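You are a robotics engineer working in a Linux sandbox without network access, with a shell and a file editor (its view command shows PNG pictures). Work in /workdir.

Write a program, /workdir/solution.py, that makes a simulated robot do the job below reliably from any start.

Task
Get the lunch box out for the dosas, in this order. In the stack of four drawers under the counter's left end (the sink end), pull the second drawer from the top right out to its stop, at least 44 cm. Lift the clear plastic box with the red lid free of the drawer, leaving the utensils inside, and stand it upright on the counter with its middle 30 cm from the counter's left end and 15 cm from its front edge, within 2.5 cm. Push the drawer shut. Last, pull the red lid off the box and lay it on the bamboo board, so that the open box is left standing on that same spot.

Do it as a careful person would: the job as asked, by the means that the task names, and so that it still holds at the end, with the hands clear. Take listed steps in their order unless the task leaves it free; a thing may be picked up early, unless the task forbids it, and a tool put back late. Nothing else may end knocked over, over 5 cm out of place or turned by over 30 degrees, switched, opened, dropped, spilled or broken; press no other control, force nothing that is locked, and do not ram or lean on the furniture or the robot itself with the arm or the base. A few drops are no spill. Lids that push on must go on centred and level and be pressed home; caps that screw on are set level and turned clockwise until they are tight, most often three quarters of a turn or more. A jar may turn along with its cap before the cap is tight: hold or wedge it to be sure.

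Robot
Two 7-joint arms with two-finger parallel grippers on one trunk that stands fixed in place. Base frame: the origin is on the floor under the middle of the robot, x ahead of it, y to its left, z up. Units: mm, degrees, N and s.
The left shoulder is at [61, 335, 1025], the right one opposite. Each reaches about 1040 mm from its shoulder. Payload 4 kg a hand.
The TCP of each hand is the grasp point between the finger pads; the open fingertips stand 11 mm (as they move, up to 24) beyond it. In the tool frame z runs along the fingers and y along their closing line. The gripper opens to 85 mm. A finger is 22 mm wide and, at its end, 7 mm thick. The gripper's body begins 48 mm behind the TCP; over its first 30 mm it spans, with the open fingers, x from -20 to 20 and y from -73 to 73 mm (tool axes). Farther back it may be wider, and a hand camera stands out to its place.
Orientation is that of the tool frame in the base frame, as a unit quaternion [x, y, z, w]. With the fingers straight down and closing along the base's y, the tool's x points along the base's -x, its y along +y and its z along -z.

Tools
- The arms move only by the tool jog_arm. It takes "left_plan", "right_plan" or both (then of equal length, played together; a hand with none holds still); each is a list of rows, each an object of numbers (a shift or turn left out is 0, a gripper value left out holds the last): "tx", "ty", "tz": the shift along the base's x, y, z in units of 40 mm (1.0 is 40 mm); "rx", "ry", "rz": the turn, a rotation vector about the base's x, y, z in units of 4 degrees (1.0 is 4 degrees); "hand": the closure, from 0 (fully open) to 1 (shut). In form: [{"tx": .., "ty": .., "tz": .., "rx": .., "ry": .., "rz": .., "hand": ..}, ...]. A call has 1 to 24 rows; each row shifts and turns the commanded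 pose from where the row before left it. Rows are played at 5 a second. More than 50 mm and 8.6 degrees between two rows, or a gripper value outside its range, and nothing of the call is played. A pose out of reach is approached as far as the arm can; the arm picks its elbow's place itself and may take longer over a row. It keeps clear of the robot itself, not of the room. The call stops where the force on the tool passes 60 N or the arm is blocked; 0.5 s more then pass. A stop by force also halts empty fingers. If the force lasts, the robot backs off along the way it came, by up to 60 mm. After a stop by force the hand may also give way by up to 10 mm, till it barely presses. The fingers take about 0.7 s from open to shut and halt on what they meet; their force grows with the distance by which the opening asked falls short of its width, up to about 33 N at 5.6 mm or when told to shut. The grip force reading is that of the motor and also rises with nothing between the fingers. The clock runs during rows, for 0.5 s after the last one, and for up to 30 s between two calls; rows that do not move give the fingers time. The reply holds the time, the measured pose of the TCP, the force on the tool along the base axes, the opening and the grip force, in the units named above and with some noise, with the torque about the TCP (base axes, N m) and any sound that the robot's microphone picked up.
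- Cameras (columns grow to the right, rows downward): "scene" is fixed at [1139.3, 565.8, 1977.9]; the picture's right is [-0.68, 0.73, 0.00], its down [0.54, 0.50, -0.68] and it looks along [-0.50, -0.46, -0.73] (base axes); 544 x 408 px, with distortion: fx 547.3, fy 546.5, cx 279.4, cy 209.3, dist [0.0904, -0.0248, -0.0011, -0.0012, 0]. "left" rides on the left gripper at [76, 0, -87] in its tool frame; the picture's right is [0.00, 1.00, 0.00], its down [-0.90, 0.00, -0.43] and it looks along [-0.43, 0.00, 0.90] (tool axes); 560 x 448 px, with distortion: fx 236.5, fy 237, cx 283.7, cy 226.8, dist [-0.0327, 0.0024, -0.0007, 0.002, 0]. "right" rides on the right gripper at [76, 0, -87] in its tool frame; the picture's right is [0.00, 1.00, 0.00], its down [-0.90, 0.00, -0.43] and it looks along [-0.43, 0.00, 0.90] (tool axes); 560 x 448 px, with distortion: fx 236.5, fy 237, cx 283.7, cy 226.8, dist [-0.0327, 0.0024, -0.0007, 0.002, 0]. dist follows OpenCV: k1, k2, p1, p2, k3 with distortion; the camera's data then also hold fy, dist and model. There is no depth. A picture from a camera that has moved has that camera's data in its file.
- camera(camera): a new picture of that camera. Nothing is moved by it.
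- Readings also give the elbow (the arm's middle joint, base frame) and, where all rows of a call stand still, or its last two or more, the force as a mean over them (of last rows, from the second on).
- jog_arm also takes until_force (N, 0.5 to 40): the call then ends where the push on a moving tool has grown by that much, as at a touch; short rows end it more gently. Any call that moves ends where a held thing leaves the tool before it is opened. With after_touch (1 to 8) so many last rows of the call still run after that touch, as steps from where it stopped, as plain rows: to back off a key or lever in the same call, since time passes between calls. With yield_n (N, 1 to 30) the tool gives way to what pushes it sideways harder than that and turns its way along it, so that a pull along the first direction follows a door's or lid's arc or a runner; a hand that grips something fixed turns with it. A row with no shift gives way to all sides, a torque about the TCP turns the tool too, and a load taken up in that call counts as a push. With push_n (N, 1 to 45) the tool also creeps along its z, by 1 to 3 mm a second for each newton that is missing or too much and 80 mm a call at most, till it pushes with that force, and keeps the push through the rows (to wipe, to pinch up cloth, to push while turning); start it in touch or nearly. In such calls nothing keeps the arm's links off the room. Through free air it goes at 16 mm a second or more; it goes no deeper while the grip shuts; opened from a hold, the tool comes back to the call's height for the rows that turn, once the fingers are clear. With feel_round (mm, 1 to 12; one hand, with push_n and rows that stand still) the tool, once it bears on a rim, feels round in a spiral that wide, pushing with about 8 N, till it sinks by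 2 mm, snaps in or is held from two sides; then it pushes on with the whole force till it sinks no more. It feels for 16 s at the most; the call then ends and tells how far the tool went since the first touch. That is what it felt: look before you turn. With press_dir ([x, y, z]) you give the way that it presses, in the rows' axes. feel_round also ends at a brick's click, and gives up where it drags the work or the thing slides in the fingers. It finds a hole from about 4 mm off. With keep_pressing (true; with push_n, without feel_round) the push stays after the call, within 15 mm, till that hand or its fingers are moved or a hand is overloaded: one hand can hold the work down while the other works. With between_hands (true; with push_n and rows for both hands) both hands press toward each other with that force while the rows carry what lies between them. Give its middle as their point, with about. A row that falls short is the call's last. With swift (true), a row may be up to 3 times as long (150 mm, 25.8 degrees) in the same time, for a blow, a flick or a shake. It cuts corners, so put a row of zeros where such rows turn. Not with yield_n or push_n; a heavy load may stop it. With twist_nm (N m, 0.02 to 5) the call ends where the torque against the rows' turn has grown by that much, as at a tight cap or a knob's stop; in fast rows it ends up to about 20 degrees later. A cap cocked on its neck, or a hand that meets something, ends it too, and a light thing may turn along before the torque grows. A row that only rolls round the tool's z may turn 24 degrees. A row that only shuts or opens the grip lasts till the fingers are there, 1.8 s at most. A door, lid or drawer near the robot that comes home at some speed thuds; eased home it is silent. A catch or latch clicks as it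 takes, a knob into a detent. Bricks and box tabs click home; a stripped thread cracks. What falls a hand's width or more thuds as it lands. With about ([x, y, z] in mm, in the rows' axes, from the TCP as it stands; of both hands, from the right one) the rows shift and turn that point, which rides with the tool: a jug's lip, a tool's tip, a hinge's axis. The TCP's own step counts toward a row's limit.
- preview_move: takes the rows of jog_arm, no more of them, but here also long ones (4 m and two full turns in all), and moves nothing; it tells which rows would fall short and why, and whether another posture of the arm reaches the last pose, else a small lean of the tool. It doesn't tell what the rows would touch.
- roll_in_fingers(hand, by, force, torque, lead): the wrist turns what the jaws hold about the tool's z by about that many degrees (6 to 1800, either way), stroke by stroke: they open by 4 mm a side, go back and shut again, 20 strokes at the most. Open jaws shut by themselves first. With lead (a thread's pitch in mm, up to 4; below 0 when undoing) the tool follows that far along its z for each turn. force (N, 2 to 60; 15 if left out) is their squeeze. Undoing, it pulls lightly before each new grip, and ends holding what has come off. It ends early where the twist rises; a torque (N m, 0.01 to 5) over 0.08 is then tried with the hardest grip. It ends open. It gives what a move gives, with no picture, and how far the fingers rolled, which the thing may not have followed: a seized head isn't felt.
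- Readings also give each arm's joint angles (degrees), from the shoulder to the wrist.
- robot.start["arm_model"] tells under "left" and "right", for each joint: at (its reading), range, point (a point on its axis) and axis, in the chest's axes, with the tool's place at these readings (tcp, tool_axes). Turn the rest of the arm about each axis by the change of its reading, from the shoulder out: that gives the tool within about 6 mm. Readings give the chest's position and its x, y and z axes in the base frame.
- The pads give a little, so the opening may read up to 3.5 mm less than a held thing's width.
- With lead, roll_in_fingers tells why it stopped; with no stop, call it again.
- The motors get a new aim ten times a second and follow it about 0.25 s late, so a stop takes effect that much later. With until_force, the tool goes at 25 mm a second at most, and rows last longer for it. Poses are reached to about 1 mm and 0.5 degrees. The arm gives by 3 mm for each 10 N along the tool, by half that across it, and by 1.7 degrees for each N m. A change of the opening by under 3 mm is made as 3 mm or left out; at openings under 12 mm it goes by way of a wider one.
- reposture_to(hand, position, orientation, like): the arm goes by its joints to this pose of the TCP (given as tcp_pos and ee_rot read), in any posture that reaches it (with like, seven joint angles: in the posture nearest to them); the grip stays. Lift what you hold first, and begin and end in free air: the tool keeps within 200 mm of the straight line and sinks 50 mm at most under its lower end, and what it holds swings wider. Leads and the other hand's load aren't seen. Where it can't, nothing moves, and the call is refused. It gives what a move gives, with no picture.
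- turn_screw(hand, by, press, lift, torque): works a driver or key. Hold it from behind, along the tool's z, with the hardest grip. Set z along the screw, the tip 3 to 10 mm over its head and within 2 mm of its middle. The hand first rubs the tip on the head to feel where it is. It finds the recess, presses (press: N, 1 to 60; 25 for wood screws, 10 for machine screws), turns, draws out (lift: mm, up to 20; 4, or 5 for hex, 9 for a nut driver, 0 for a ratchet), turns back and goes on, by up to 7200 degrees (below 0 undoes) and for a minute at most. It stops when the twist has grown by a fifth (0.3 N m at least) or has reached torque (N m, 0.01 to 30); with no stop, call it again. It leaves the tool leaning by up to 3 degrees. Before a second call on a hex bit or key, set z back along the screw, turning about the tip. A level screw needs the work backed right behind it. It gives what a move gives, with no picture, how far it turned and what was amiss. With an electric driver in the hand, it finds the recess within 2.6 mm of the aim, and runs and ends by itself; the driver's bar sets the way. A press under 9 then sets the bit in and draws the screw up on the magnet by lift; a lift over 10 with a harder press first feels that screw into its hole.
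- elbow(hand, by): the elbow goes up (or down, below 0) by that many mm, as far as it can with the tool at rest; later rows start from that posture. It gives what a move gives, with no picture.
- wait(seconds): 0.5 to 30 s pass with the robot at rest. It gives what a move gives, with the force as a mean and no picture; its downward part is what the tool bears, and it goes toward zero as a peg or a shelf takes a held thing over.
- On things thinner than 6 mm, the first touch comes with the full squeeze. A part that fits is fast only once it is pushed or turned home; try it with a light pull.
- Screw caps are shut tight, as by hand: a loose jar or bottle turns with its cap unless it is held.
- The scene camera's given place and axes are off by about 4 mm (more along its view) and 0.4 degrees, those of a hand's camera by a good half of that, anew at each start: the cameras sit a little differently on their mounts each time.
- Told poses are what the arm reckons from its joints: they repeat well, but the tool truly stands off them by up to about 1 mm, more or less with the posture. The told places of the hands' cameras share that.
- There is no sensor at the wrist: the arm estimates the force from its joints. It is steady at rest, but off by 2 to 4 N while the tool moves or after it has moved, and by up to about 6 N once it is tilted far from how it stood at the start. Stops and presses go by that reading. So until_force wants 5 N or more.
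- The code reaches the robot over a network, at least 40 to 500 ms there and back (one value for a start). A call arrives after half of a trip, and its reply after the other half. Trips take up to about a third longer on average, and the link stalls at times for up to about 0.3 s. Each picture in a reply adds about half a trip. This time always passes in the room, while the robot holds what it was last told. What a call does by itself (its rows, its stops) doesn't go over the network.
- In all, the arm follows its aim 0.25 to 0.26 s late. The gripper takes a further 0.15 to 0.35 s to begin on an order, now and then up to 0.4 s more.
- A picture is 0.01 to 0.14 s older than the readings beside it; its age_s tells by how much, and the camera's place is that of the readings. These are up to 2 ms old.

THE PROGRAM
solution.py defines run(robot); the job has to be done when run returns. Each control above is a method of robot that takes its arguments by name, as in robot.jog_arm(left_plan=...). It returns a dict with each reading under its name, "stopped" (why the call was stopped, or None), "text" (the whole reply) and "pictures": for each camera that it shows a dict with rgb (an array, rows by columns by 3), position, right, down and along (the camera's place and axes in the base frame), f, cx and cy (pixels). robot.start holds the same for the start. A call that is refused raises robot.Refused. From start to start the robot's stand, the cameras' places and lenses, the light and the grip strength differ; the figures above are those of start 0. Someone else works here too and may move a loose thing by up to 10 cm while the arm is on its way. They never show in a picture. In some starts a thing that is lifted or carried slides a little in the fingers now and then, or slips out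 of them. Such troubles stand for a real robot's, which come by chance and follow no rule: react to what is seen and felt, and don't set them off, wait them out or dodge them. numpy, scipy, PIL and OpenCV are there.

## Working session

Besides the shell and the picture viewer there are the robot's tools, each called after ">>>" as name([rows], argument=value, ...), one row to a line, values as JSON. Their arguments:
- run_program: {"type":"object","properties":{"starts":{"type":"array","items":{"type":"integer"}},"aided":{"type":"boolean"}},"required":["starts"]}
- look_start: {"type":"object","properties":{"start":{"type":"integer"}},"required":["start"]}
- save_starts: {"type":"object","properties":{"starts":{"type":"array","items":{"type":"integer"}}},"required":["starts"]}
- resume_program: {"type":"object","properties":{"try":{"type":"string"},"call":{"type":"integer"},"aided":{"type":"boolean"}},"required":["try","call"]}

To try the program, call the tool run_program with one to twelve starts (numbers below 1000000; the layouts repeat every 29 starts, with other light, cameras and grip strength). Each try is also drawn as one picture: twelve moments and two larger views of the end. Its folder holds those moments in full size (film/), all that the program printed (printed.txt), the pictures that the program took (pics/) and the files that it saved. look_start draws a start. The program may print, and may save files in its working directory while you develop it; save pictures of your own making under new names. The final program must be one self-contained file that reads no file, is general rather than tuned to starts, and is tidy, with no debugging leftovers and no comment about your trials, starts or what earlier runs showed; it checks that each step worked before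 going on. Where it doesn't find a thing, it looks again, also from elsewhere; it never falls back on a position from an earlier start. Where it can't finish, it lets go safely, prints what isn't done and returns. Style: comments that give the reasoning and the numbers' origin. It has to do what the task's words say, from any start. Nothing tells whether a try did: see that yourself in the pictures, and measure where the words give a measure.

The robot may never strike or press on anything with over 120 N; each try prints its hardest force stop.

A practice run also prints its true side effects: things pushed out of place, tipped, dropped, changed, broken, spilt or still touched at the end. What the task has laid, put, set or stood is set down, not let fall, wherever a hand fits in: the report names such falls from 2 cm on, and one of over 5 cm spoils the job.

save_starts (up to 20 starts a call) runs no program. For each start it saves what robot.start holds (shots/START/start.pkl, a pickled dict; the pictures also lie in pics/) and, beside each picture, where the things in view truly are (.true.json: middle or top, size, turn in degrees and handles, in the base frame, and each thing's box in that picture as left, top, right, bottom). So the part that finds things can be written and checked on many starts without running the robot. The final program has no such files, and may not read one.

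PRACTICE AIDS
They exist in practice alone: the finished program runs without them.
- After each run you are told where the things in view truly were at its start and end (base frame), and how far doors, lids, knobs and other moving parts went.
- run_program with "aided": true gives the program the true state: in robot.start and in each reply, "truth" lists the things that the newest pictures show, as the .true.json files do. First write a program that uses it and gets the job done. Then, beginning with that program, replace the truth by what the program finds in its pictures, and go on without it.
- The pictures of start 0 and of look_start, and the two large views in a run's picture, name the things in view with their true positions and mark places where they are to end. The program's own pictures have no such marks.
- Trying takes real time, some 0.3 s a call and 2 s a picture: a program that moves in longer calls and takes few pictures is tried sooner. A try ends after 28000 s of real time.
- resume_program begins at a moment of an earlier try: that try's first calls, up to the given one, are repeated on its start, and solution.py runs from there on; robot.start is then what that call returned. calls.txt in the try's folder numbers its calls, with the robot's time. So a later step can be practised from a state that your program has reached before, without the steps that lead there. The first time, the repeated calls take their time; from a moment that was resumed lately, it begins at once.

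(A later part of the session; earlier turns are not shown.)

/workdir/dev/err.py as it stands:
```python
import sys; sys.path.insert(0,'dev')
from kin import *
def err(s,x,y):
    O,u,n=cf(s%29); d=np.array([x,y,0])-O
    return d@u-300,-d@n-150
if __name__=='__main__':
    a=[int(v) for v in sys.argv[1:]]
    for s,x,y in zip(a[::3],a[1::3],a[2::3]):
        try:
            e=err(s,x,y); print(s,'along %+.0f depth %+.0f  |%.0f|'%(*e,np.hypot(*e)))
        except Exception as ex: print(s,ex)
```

>>> run_program(starts=[536,537,538,539,540,541,542,543,544,545,546,547])

```text
start 536: the program ran to its end; ended at 211 s after 98 calls; force stops 0; side effects: none; picture: runs/050_start536/film.png
truly, at the start (base frame, mm): second left drawer unit drawer middle [850.0, -60.0, 636.0], slid to 0.0 (shut 0.0, open 475.0); counter front strip top [264.0, -526.0, 900.0], turned -133.0 degrees
truly, at the end (base frame, mm): second left drawer unit drawer middle [850.0, -60.0, 636.0], slid to 0.3 (shut 0.0, open 475.0); food box middle [761.0, -24.0, 930.0], turned 174.0 degrees; counter front strip top [264.0, -526.0, 900.0], turned -133.0 degrees; water jug middle [876.0, -220.0, 972.0], turned 67.0 degrees; kitchen scale tare button middle [946.0, -47.0, 919.0], slid to -0.0 (shut 0.0, open 2.0); top left drawer unit drawer middle [850.0, -60.0, 780.0], slid to 0.0 (shut 0.0, open 475.0); lid middle [685.0, -506.0, 936.0], turned 164.0 degrees; bamboo board middle [684.0, -512.0, 909.0], turned -133.0 degrees
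truly, parts that move: second left drawer unit drawer slides from 0 (shut) to 475 (open) mm: 0 at the start, 0 to 475 on the way, 0.3 at the end; kitchen scale tare button slides from 0 (shut) to 2 (open) mm: -0 at the start, -0 to -0 on the way, -0 at the end; top left drawer unit drawer slides from 0 (shut) to 475 (open) mm: 0 at the start, 0 to 0 on the way, 0 at the end; third left drawer unit drawer slides from 0 (shut) to 475 (open) mm: 0 at the start, 0 to 0 on the way, 0 at the end; left pan cupboard door turns from 0 (shut) to 108 (open) degrees: 0 at the start, 0 to 0 on the way, 0 at the end
Done: the open box stands on its spot, the drawer is shut and the lid lies on the board.

start 537: the program ran to its end; ended at 167 s after 98 calls; force stops 0; side effects: none; picture: runs/050_start537/film.png
truly, at the start (base frame, mm): second left drawer unit drawer middle [879.0, -226.0, 636.0], slid to 0.0 (shut 0.0, open 475.0); counter front strip top [240.0, -616.0, 900.0], turned -140.0 degrees
truly, at the end (base frame, mm): second left drawer unit drawer middle [879.0, -226.0, 636.0], slid to 0.0 (shut 0.0, open 475.0); food box middle [797.0, -184.0, 930.0], turned 163.0 degrees; counter front strip top [240.0, -616.0, 900.0], turned -140.0 degrees; water jug middle [885.0, -388.0, 972.0], turned 60.0 degrees; kitchen scale tare button middle [976.0, -225.0, 919.0], slid to -0.0 (shut 0.0, open 2.0); top left drawer unit drawer middle [879.0, -226.0, 780.0], slid to 0.0 (shut 0.0, open 475.0); lid middle [657.0, -646.0, 936.0], turned 153.0 degrees; bamboo board middle [659.0, -654.0, 909.0], turned -140.0 degrees
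truly, parts that move: second left drawer unit drawer slides from 0 (shut) to 475 (open) mm: 0 at the start, 0 to 475 on the way, 0 at the end; kitchen scale tare button slides from 0 (shut) to 2 (open) mm: -0 at the start, -0 to -0 on the way, -0 at the end; top left drawer unit drawer slides from 0 (shut) to 475 (open) mm: 0 at the start, 0 to 0 on the way, 0 at the end; third left drawer unit drawer slides from 0 (shut) to 475 (open) mm: 0 at the start, 0 to 0 on the way, 0 at the end; left pan cupboard door turns from 0 (shut) to 108 (open) degrees: 0 at the start, 0 to 0 on the way, 0 at the end; dial turns from 0 (shut) to 355 (open) degrees: 0 at the start, 0 to 0 on the way, 0 at the end
Done: the open box stands on its spot, the drawer is shut and the lid lies on the board.

start 538: the program ran to its end; ended at 182 s after 98 calls; force stops 0; side effects: none; picture: runs/050_start538/film.png
truly, at the start (base frame, mm): second left drawer unit drawer middle [831.0, -224.0, 636.0], slid to 0.0 (shut 0.0, open 475.0); counter front strip top [199.0, -626.0, 900.0], turned -139.0 degrees
truly, at the end (base frame, mm): second left drawer unit drawer middle [831.0, -224.0, 636.0], slid to 0.0 (shut 0.0, open 475.0); food box middle [740.0, -181.0, 930.0], turned 163.0 degrees; counter front strip top [199.0, -626.0, 900.0], turned -139.0 degrees; water jug middle [839.0, -386.0, 972.0], turned 61.0 degrees; kitchen scale tare button middle [928.0, -221.0, 919.0], slid to -0.0 (shut 0.0, open 2.0); top left drawer unit drawer middle [831.0, -224.0, 780.0], slid to 0.0 (shut 0.0, open 475.0); lid middle [621.0, -654.0, 936.0], turned 151.0 degrees; bamboo board middle [618.0, -656.0, 909.0], turned -139.0 degrees
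truly, parts that move: second left drawer unit drawer slides from 0 (shut) to 475 (open) mm: 0 at the start, 0 to 475 on the way, 0 at the end; kitchen scale tare button slides from 0 (shut) to 2 (open) mm: -0 at the start, -0 to -0 on the way, -0 at the end; top left drawer unit drawer slides from 0 (shut) to 475 (open) mm: 0 at the start, 0 to 0 on the way, 0 at the end; third left drawer unit drawer slides from 0 (shut) to 475 (open) mm: 0 at the start, 0 to 0 on the way, 0 at the end; left pan cupboard door turns from 0 (shut) to 108 (open) degrees: 0 at the start, 0 to 0 on the way, 0 at the end
Done: the open box stands on its spot, the drawer is shut and the lid lies on the board.

start 539: the program ran to its end; ended at 179 s after 99 calls; force stops 0; side effects: none; picture: runs/050_start539/film.png
truly, at the start (base frame, mm): second left drawer unit drawer middle [890.0, -29.0, 636.0], slid to 0.0 (shut 0.0, open 475.0); counter front strip top [345.0, -542.0, 900.0], turned -128.0 degrees
truly, at the end (base frame, mm): second left drawer unit drawer middle [890.0, -29.0, 636.0], slid to -0.0 (shut 0.0, open 475.0); food box middle [794.0, -5.0, 930.0], turned 174.0 degrees; water jug middle [929.0, -186.0, 972.0], turned 72.0 degrees; kitchen scale tare button middle [985.0, -8.0, 919.0], slid to -0.0 (shut 0.0, open 2.0); top left drawer unit drawer middle [890.0, -29.0, 780.0], slid to 0.0 (shut 0.0, open 475.0); lid middle [763.0, -484.0, 936.0], turned 167.0 degrees; bamboo board middle [763.0, -493.0, 909.0], turned -128.0 degrees
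truly, parts that move: second left drawer unit drawer slides from 0 (shut) to 475 (open) mm: 0 at the start, 0 to 475 on the way, -0 at the end; kitchen scale tare button slides from 0 (shut) to 2 (open) mm: -0 at the start, -0 to -0 on the way, -0 at the end; top left drawer unit drawer slides from 0 (shut) to 475 (open) mm: 0 at the start, 0 to 0 on the way, 0 at the end; third left drawer unit drawer slides from 0 (shut) to 475 (open) mm: 0 at the start, 0 to 0 on the way, 0 at the end; left pan cupboard door turns from 0 (shut) to 108 (open) degrees: 0 at the start, 0 to 0 on the way, 0 at the end; blender speed dial turns from 0 (shut) to 120 (open) degrees: 0 at the start, 0 to 0 on the way, 0 at the end; dial turns from 0 (shut) to 355 (open) degrees: 0 at the start, 0 to 0 on the way, 0 at the end
Done: the open box stands on its spot, the drawer is shut and the lid lies on the board.

start 540: the program ran to its end; ended at 173 s after 98 calls; force stops 0; side effects: none; picture: runs/050_start540/film.png
truly, at the start (base frame, mm): second left drawer unit drawer middle [831.0, -225.0, 636.0], slid to 0.0 (shut 0.0, open 475.0); counter front strip top [194.0, -618.0, 900.0], turned -140.0 degrees
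truly, at the end (base frame, mm): second left drawer unit drawer middle [831.0, -225.0, 636.0], slid to 0.0 (shut 0.0, open 475.0); food box middle [746.0, -180.0, 930.0], turned 163.0 degrees; counter front strip top [194.0, -618.0, 900.0], turned -140.0 degrees; water jug middle [837.0, -387.0, 972.0], turned 60.0 degrees; kitchen scale tare button middle [928.0, -224.0, 919.0], slid to -0.0 (shut 0.0, open 2.0); top left drawer unit drawer middle [831.0, -225.0, 780.0], slid to 0.0 (shut 0.0, open 475.0); lid middle [613.0, -647.0, 936.0], turned 150.0 degrees; bamboo board middle [612.0, -654.0, 909.0], turned -140.0 degrees
truly, parts that move: second left drawer unit drawer slides from 0 (shut) to 475 (open) mm: 0 at the start, 0 to 475 on the way, 0 at the end; kitchen scale tare button slides from 0 (shut) to 2 (open) mm: -0 at the start, -0 to -0 on the way, -0 at the end; top left drawer unit drawer slides from 0 (shut) to 475 (open) mm: 0 at the start, 0 to 0 on the way, 0 at the end; third left drawer unit drawer slides from 0 (shut) to 475 (open) mm: 0 at the start, 0 to 0 on the way, 0 at the end; left pan cupboard door turns from 0 (shut) to 108 (open) degrees: 0 at the start, 0 to 0 on the way, 0 at the end
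Done: the open box stands on its spot, the drawer is shut and the lid lies on the board.

start 541: the program ran to its end; ended at 204 s after 99 calls; force stops 0; side effects: none; picture: runs/050_start541/film.png
truly, at the start (base frame, mm): second left drawer unit drawer middle [892.0, -211.0, 636.0], slid to 0.0 (shut 0.0, open 475.0); counter front strip top [244.0, -586.0, 900.0], turned -141.0 degrees
truly, at the end (base frame, mm): second left drawer unit drawer middle [892.0, -211.0, 636.0], slid to -0.0 (shut 0.0, open 475.0); food box middle [810.0, -162.0, 930.0], turned 163.0 degrees; counter front strip top [244.0, -586.0, 900.0], turned -141.0 degrees; water jug middle [894.0, -373.0, 972.0], turned 59.0 degrees; kitchen scale tare button middle [989.0, -212.0, 919.0], slid to -0.0 (shut 0.0, open 2.0); top left drawer unit drawer middle [892.0, -211.0, 780.0], slid to 0.0 (shut 0.0, open 475.0); lid middle [663.0, -632.0, 936.0], turned 154.0 degrees; bamboo board middle [661.0, -634.0, 909.0], turned -141.0 degrees
truly, parts that move: second left drawer unit drawer slides from 0 (shut) to 475 (open) mm: 0 at the start, 0 to 475 on the way, -0 at the end; kitchen scale tare button slides from 0 (shut) to 2 (open) mm: -0 at the start, -0 to -0 on the way, -0 at the end; top left drawer unit drawer slides from 0 (shut) to 475 (open) mm: 0 at the start, 0 to 0 on the way, 0 at the end; third left drawer unit drawer slides from 0 (shut) to 475 (open) mm: 0 at the start, 0 to 0 on the way, 0 at the end; left pan cupboard door turns from 0 (shut) to 108 (open) degrees: 0 at the start, 0 to 0 on the way, 0 at the end
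Done: the open box stands on its spot, the drawer is shut and the lid lies on the board.

start 542: the program ran to its end; ended at 212 s after 98 calls; force stops 0; side effects: none; picture: runs/050_start542/film.png
truly, at the start (base frame, mm): second left drawer unit drawer middle [807.0, -286.0, 636.0], slid to 0.0 (shut 0.0, open 475.0); counter front strip top [155.0, -654.0, 900.0], turned -142.0 degrees; water jug middle [807.0, -448.0, 972.0], turned 58.0 degrees
truly, at the end (base frame, mm): second left drawer unit drawer middle [807.0, -286.0, 636.0], slid to 0.0 (shut 0.0, open 475.0); food box middle [724.0, -232.0, 930.0], turned 158.0 degrees; counter front strip top [155.0, -654.0, 900.0], turned -142.0 degrees; water jug middle [807.0, -448.0, 972.0], turned 58.0 degrees; kitchen scale tare button middle [904.0, -288.0, 919.0], slid to -0.0 (shut 0.0, open 2.0); top left drawer unit drawer middle [807.0, -286.0, 780.0], slid to 0.0 (shut 0.0, open 475.0); lid middle [573.0, -696.0, 936.0], turned 145.0 degrees; bamboo board middle [572.0, -706.0, 909.0], turned -142.0 degrees
truly, parts that move: second left drawer unit drawer slides from 0 (shut) to 475 (open) mm: 0 at the start, 0 to 475 on the way, 0 at the end; kitchen scale tare button slides from 0 (shut) to 2 (open) mm: -0 at the start, -0 to -0 on the way, -0 at the end; top left drawer unit drawer slides from 0 (shut) to 475 (open) mm: 0 at the start, 0 to 0 on the way, 0 at the end; third left drawer unit drawer slides from 0 (shut) to 475 (open) mm: 0 at the start, 0 to 0 on the way, 0 at the end; left pan cupboard door turns from 0 (shut) to 108 (open) degrees: 0 at the start, 0 to 0 on the way, 0 at the end; blender speed dial turns from 0 (shut) to 120 (open)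 degrees: 0 at the start, 0 to 0 on the way, 0 at the end; dial turns from 0 (shut) to 355 (open) degrees: 0 at the start, 0 to 0 on the way, 0 at the end
Done: the open box stands on its spot, the drawer is shut and the lid lies on the board.

start 543: the program ran to its end; ended at 173 s after 98 calls; force stops 0; side effects: none; picture: runs/050_start543/film.png
truly, at the start (base frame, mm): second left drawer unit drawer middle [837.0, -158.0, 636.0], slid to 0.0 (shut 0.0, open 475.0); counter front strip top [231.0, -598.0, 900.0], turned -135.0 degrees
truly, at the end (base frame, mm): second left drawer unit drawer middle [837.0, -158.0, 636.0], slid to 0.0 (shut 0.0, open 475.0); food box middle [750.0, -117.0, 930.0], turned 168.0 degrees; counter front strip top [231.0, -598.0, 900.0], turned -135.0 degrees; water jug middle [855.0, -319.0, 972.0], turned 65.0 degrees; kitchen scale tare button middle [934.0, -149.0, 919.0], slid to -0.0 (shut 0.0, open 2.0); top left drawer unit drawer middle [837.0, -158.0, 780.0], slid to 0.0 (shut 0.0, open 475.0); lid middle [656.0, -598.0, 936.0], turned 156.0 degrees; bamboo board middle [651.0, -602.0, 909.0], turned -135.0 degrees
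truly, parts that move: second left drawer unit drawer slides from 0 (shut) to 475 (open) mm: 0 at the start, 0 to 475 on the way, 0 at the end; kitchen scale tare button slides from 0 (shut) to 2 (open) mm: -0 at the start, -0 to -0 on the way, -0 at the end; top left drawer unit drawer slides from 0 (shut) to 475 (open) mm: 0 at the start, 0 to 0 on the way, 0 at the end; third left drawer unit drawer slides from 0 (shut) to 475 (open) mm: 0 at the start, 0 to 0 on the way, 0 at the end; left pan cupboard door turns from 0 (shut) to 108 (open) degrees: 0 at the start, 0 to 0 on the way, 0 at the end
Done: the open box stands on its spot, the drawer is shut and the lid lies on the board.

start 544: the program ran to its end; ended at 210 s after 105 calls; force stops 0; side effects: none; picture: runs/050_start544/film.png
truly, at the start (base frame, mm): second left drawer unit drawer middle [908.0, -177.0, 636.0], slid to 0.0 (shut 0.0, open 475.0); counter front strip top [286.0, -594.0, 900.0], turned -138.0 degrees
truly, at the end (base frame, mm): second left drawer unit drawer middle [908.0, -177.0, 636.0], slid to 0.0 (shut 0.0, open 475.0); food box middle [824.0, -133.0, 930.0], turned 164.0 degrees; counter front strip top [286.0, -594.0, 900.0], turned -138.0 degrees; water jug middle [920.0, -339.0, 972.0], turned 62.0 degrees; kitchen scale tare button middle [1005.0, -172.0, 919.0], slid to -0.0 (shut 0.0, open 2.0); top left drawer unit drawer middle [908.0, -177.0, 780.0], slid to 0.0 (shut 0.0, open 475.0); lid middle [705.0, -609.0, 936.0], turned 157.0 degrees; bamboo board middle [706.0, -614.0, 909.0], turned -138.0 degrees
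truly, parts that move: second left drawer unit drawer slides from 0 (shut) to 475 (open) mm: 0 at the start, 0 to 475 on the way, 0 at the end; kitchen scale tare button slides from 0 (shut) to 2 (open) mm: -0 at the start, -0 to -0 on the way, -0 at the end; top left drawer unit drawer slides from 0 (shut) to 475 (open) mm: 0 at the start, 0 to 0 on the way, 0 at the end; third left drawer unit drawer slides from 0 (shut) to 475 (open) mm: 0 at the start, 0 to 0 on the way, 0 at the end; left pan cupboard door turns from 0 (shut) to 108 (open) degrees: 0 at the start, 0 to 0 on the way, 0 at the end; dial turns from 0 (shut) to 355 (open) degrees: 0 at the start, 0 to 0 on the way, 0 at the end
Done: the open box stands on its spot, the drawer is shut and the lid lies on the board.

start 545: the program ran to its end; ended at 187 s after 99 calls; force stops 0; side effects: none; picture: runs/050_start545/film.png
truly, at the start (base frame, mm): second left drawer unit drawer middle [824.0, -171.0, 636.0], slid to 0.0 (shut 0.0, open 475.0); counter front strip top [214.0, -603.0, 900.0], turned -136.0 degrees
truly, at the end (base frame, mm): second left drawer unit drawer middle [824.0, -171.0, 636.0], slid to 0.0 (shut 0.0, open 475.0); food box middle [737.0, -124.0, 930.0], turned 167.0 degrees; counter front strip top [214.0, -603.0, 900.0], turned -136.0 degrees; water jug middle [841.0, -332.0, 972.0], turned 64.0 degrees; kitchen scale tare button middle [921.0, -163.0, 919.0], slid to -0.0 (shut 0.0, open 2.0); top left drawer unit drawer middle [824.0, -171.0, 780.0], slid to 0.0 (shut 0.0, open 475.0); lid middle [627.0, -611.0, 936.0], turned 154.0 degrees; bamboo board middle [634.0, -612.0, 909.0], turned -136.0 degrees
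truly, parts that move: second left drawer unit drawer slides from 0 (shut) to 475 (open) mm: 0 at the start, 0 to 475 on the way, 0 at the end; kitchen scale tare button slides from 0 (shut) to 2 (open) mm: -0 at the start, -0 to -0 on the way, -0 at the end; top left drawer unit drawer slides from 0 (shut) to 475 (open) mm: 0 at the start, 0 to 0 on the way, 0 at the end; third left drawer unit drawer slides from 0 (shut) to 475 (open) mm: 0 at the start, 0 to 0 on the way, 0 at the end; left pan cupboard door turns from 0 (shut) to 108 (open) degrees: 0 at the start, 0 to 0 on the way, 0 at the end; blender speed dial turns from 0 (shut) to 120 (open) degrees: 0 at the start, 0 to 0 on the way, 0 at the end; dial turns from 0 (shut) to 355 (open) degrees: 0 at the start, 0 to 0 on the way, 0 at the end
Done: the open box stands on its spot, the drawer is shut and the lid lies on the board.

start 546: the program ran to its end; ended at 179 s after 98 calls; force stops 0; side effects: none; picture: runs/050_start546/film.png
truly, at the start (base frame, mm): second left drawer unit drawer middle [838.0, -247.0, 636.0], slid to 0.0 (shut 0.0, open 475.0); counter front strip top [190.0, -621.0, 900.0], turned -141.0 degrees
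truly, at the end (base frame, mm): second left drawer unit drawer middle [838.0, -247.0, 636.0], slid to -0.0 (shut 0.0, open 475.0); food box middle [753.0, -201.0, 930.0], turned 161.0 degrees; counter front strip top [190.0, -621.0, 900.0], turned -141.0 degrees; water jug middle [839.0, -409.0, 972.0], turned 59.0 degrees; kitchen scale tare button middle [935.0, -248.0, 919.0], slid to -0.0 (shut 0.0, open 2.0); top left drawer unit drawer middle [838.0, -247.0, 780.0], slid to 0.0 (shut 0.0, open 475.0); lid middle [610.0, -666.0, 936.0], turned 148.0 degrees; bamboo board middle [607.0, -669.0, 909.0], turned -141.0 degrees
truly, parts that move: second left drawer unit drawer slides from 0 (shut) to 475 (open) mm: 0 at the start, 0 to 475 on the way, -0 at the end; kitchen scale tare button slides from 0 (shut) to 2 (open) mm: -0 at the start, -0 to -0 on the way, -0 at the end; top left drawer unit drawer slides from 0 (shut) to 475 (open) mm: 0 at the start, 0 to 0 on the way, 0 at the end; third left drawer unit drawer slides from 0 (shut) to 475 (open) mm: 0 at the start, 0 to 0 on the way, 0 at the end; left pan cupboard door turns from 0 (shut) to 108 (open) degrees: 0 at the start, 0 to 0 on the way, 0 at the end
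Done: the open box stands on its spot, the drawer is shut and the lid lies on the board.

start 547: the program ran to its end; ended at 176 s after 98 calls; force stops 0; side effects: none; picture: runs/050_start547/film.png
truly, at the start (base frame, mm): second left drawer unit drawer middle [842.0, -56.0, 636.0], slid to 0.0 (shut 0.0, open 475.0)
truly, at the end (base frame, mm): second left drawer unit drawer middle [842.0, -56.0, 636.0], slid to 0.1 (shut 0.0, open 475.0); food box middle [750.0, -28.0, 930.0], turned 174.0 degrees; counter front strip top [286.0, -557.0, 900.0], turned -129.0 degrees; water jug middle [877.0, -214.0, 972.0], turned 71.0 degrees; kitchen scale tare button middle [937.0, -37.0, 919.0], slid to -0.0 (shut 0.0, open 2.0); top left drawer unit drawer middle [842.0, -56.0, 780.0], slid to 0.0 (shut 0.0, open 475.0); lid middle [703.0, -514.0, 936.0], turned 164.0 degrees; bamboo board middle [704.0, -517.0, 909.0], turned -129.0 degrees
truly, parts that move: second left drawer unit drawer slides from 0 (shut) to 475 (open) mm: 0 at the start, 0 to 475 on the way, 0.1 at the end; kitchen scale tare button slides from 0 (shut) to 2 (open) mm: -0 at the start, -0 to -0 on the way, -0 at the end; top left drawer unit drawer slides from 0 (shut) to 475 (open) mm: 0 at the start, 0 to 0 on the way, 0 at the end; third left drawer unit drawer slides from 0 (shut) to 475 (open) mm: 0 at the start, 0 to 0 on the way, 0 at the end; left pan cupboard door turns from 0 (shut) to 108 (open) degrees: 0 at the start, 0 to 0 on the way, 0 at the end
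Done: the open box stands on its spot, the drawer is shut and the lid lies on the board.
```

```bash
cd /workdir; python3 dev/err.py 536 761 -24 537 797 -184 538 740 -181 539 794 -5 540 746 -180 541 810 -162 542 724 -232 543 750 -117 544 824 -133 545 737 -124 546 753 -201 547 750 -28 | awk '{printf "%s %s  ", $1,$6}'; echo; cmp solution.py runs/050_start547/solution.py && cmp solution.py dev/sol_v6.py && echo final-in-place; grep camera runs/050_start544/calls.txt | awk '{printf "%s ", $1}'
```

```text
536 |5|  537 |10|  538 |10|  539 |10|  540 |6|  541 |4|  542 |2|  543 |4|  544 |4|  545 |2|  546 |9|  547 |8|  
final-in-place
5 7 9 11 13 15 18 21 23 36 38 40 54 60 62 66 72 74 93 100 103 105 
```

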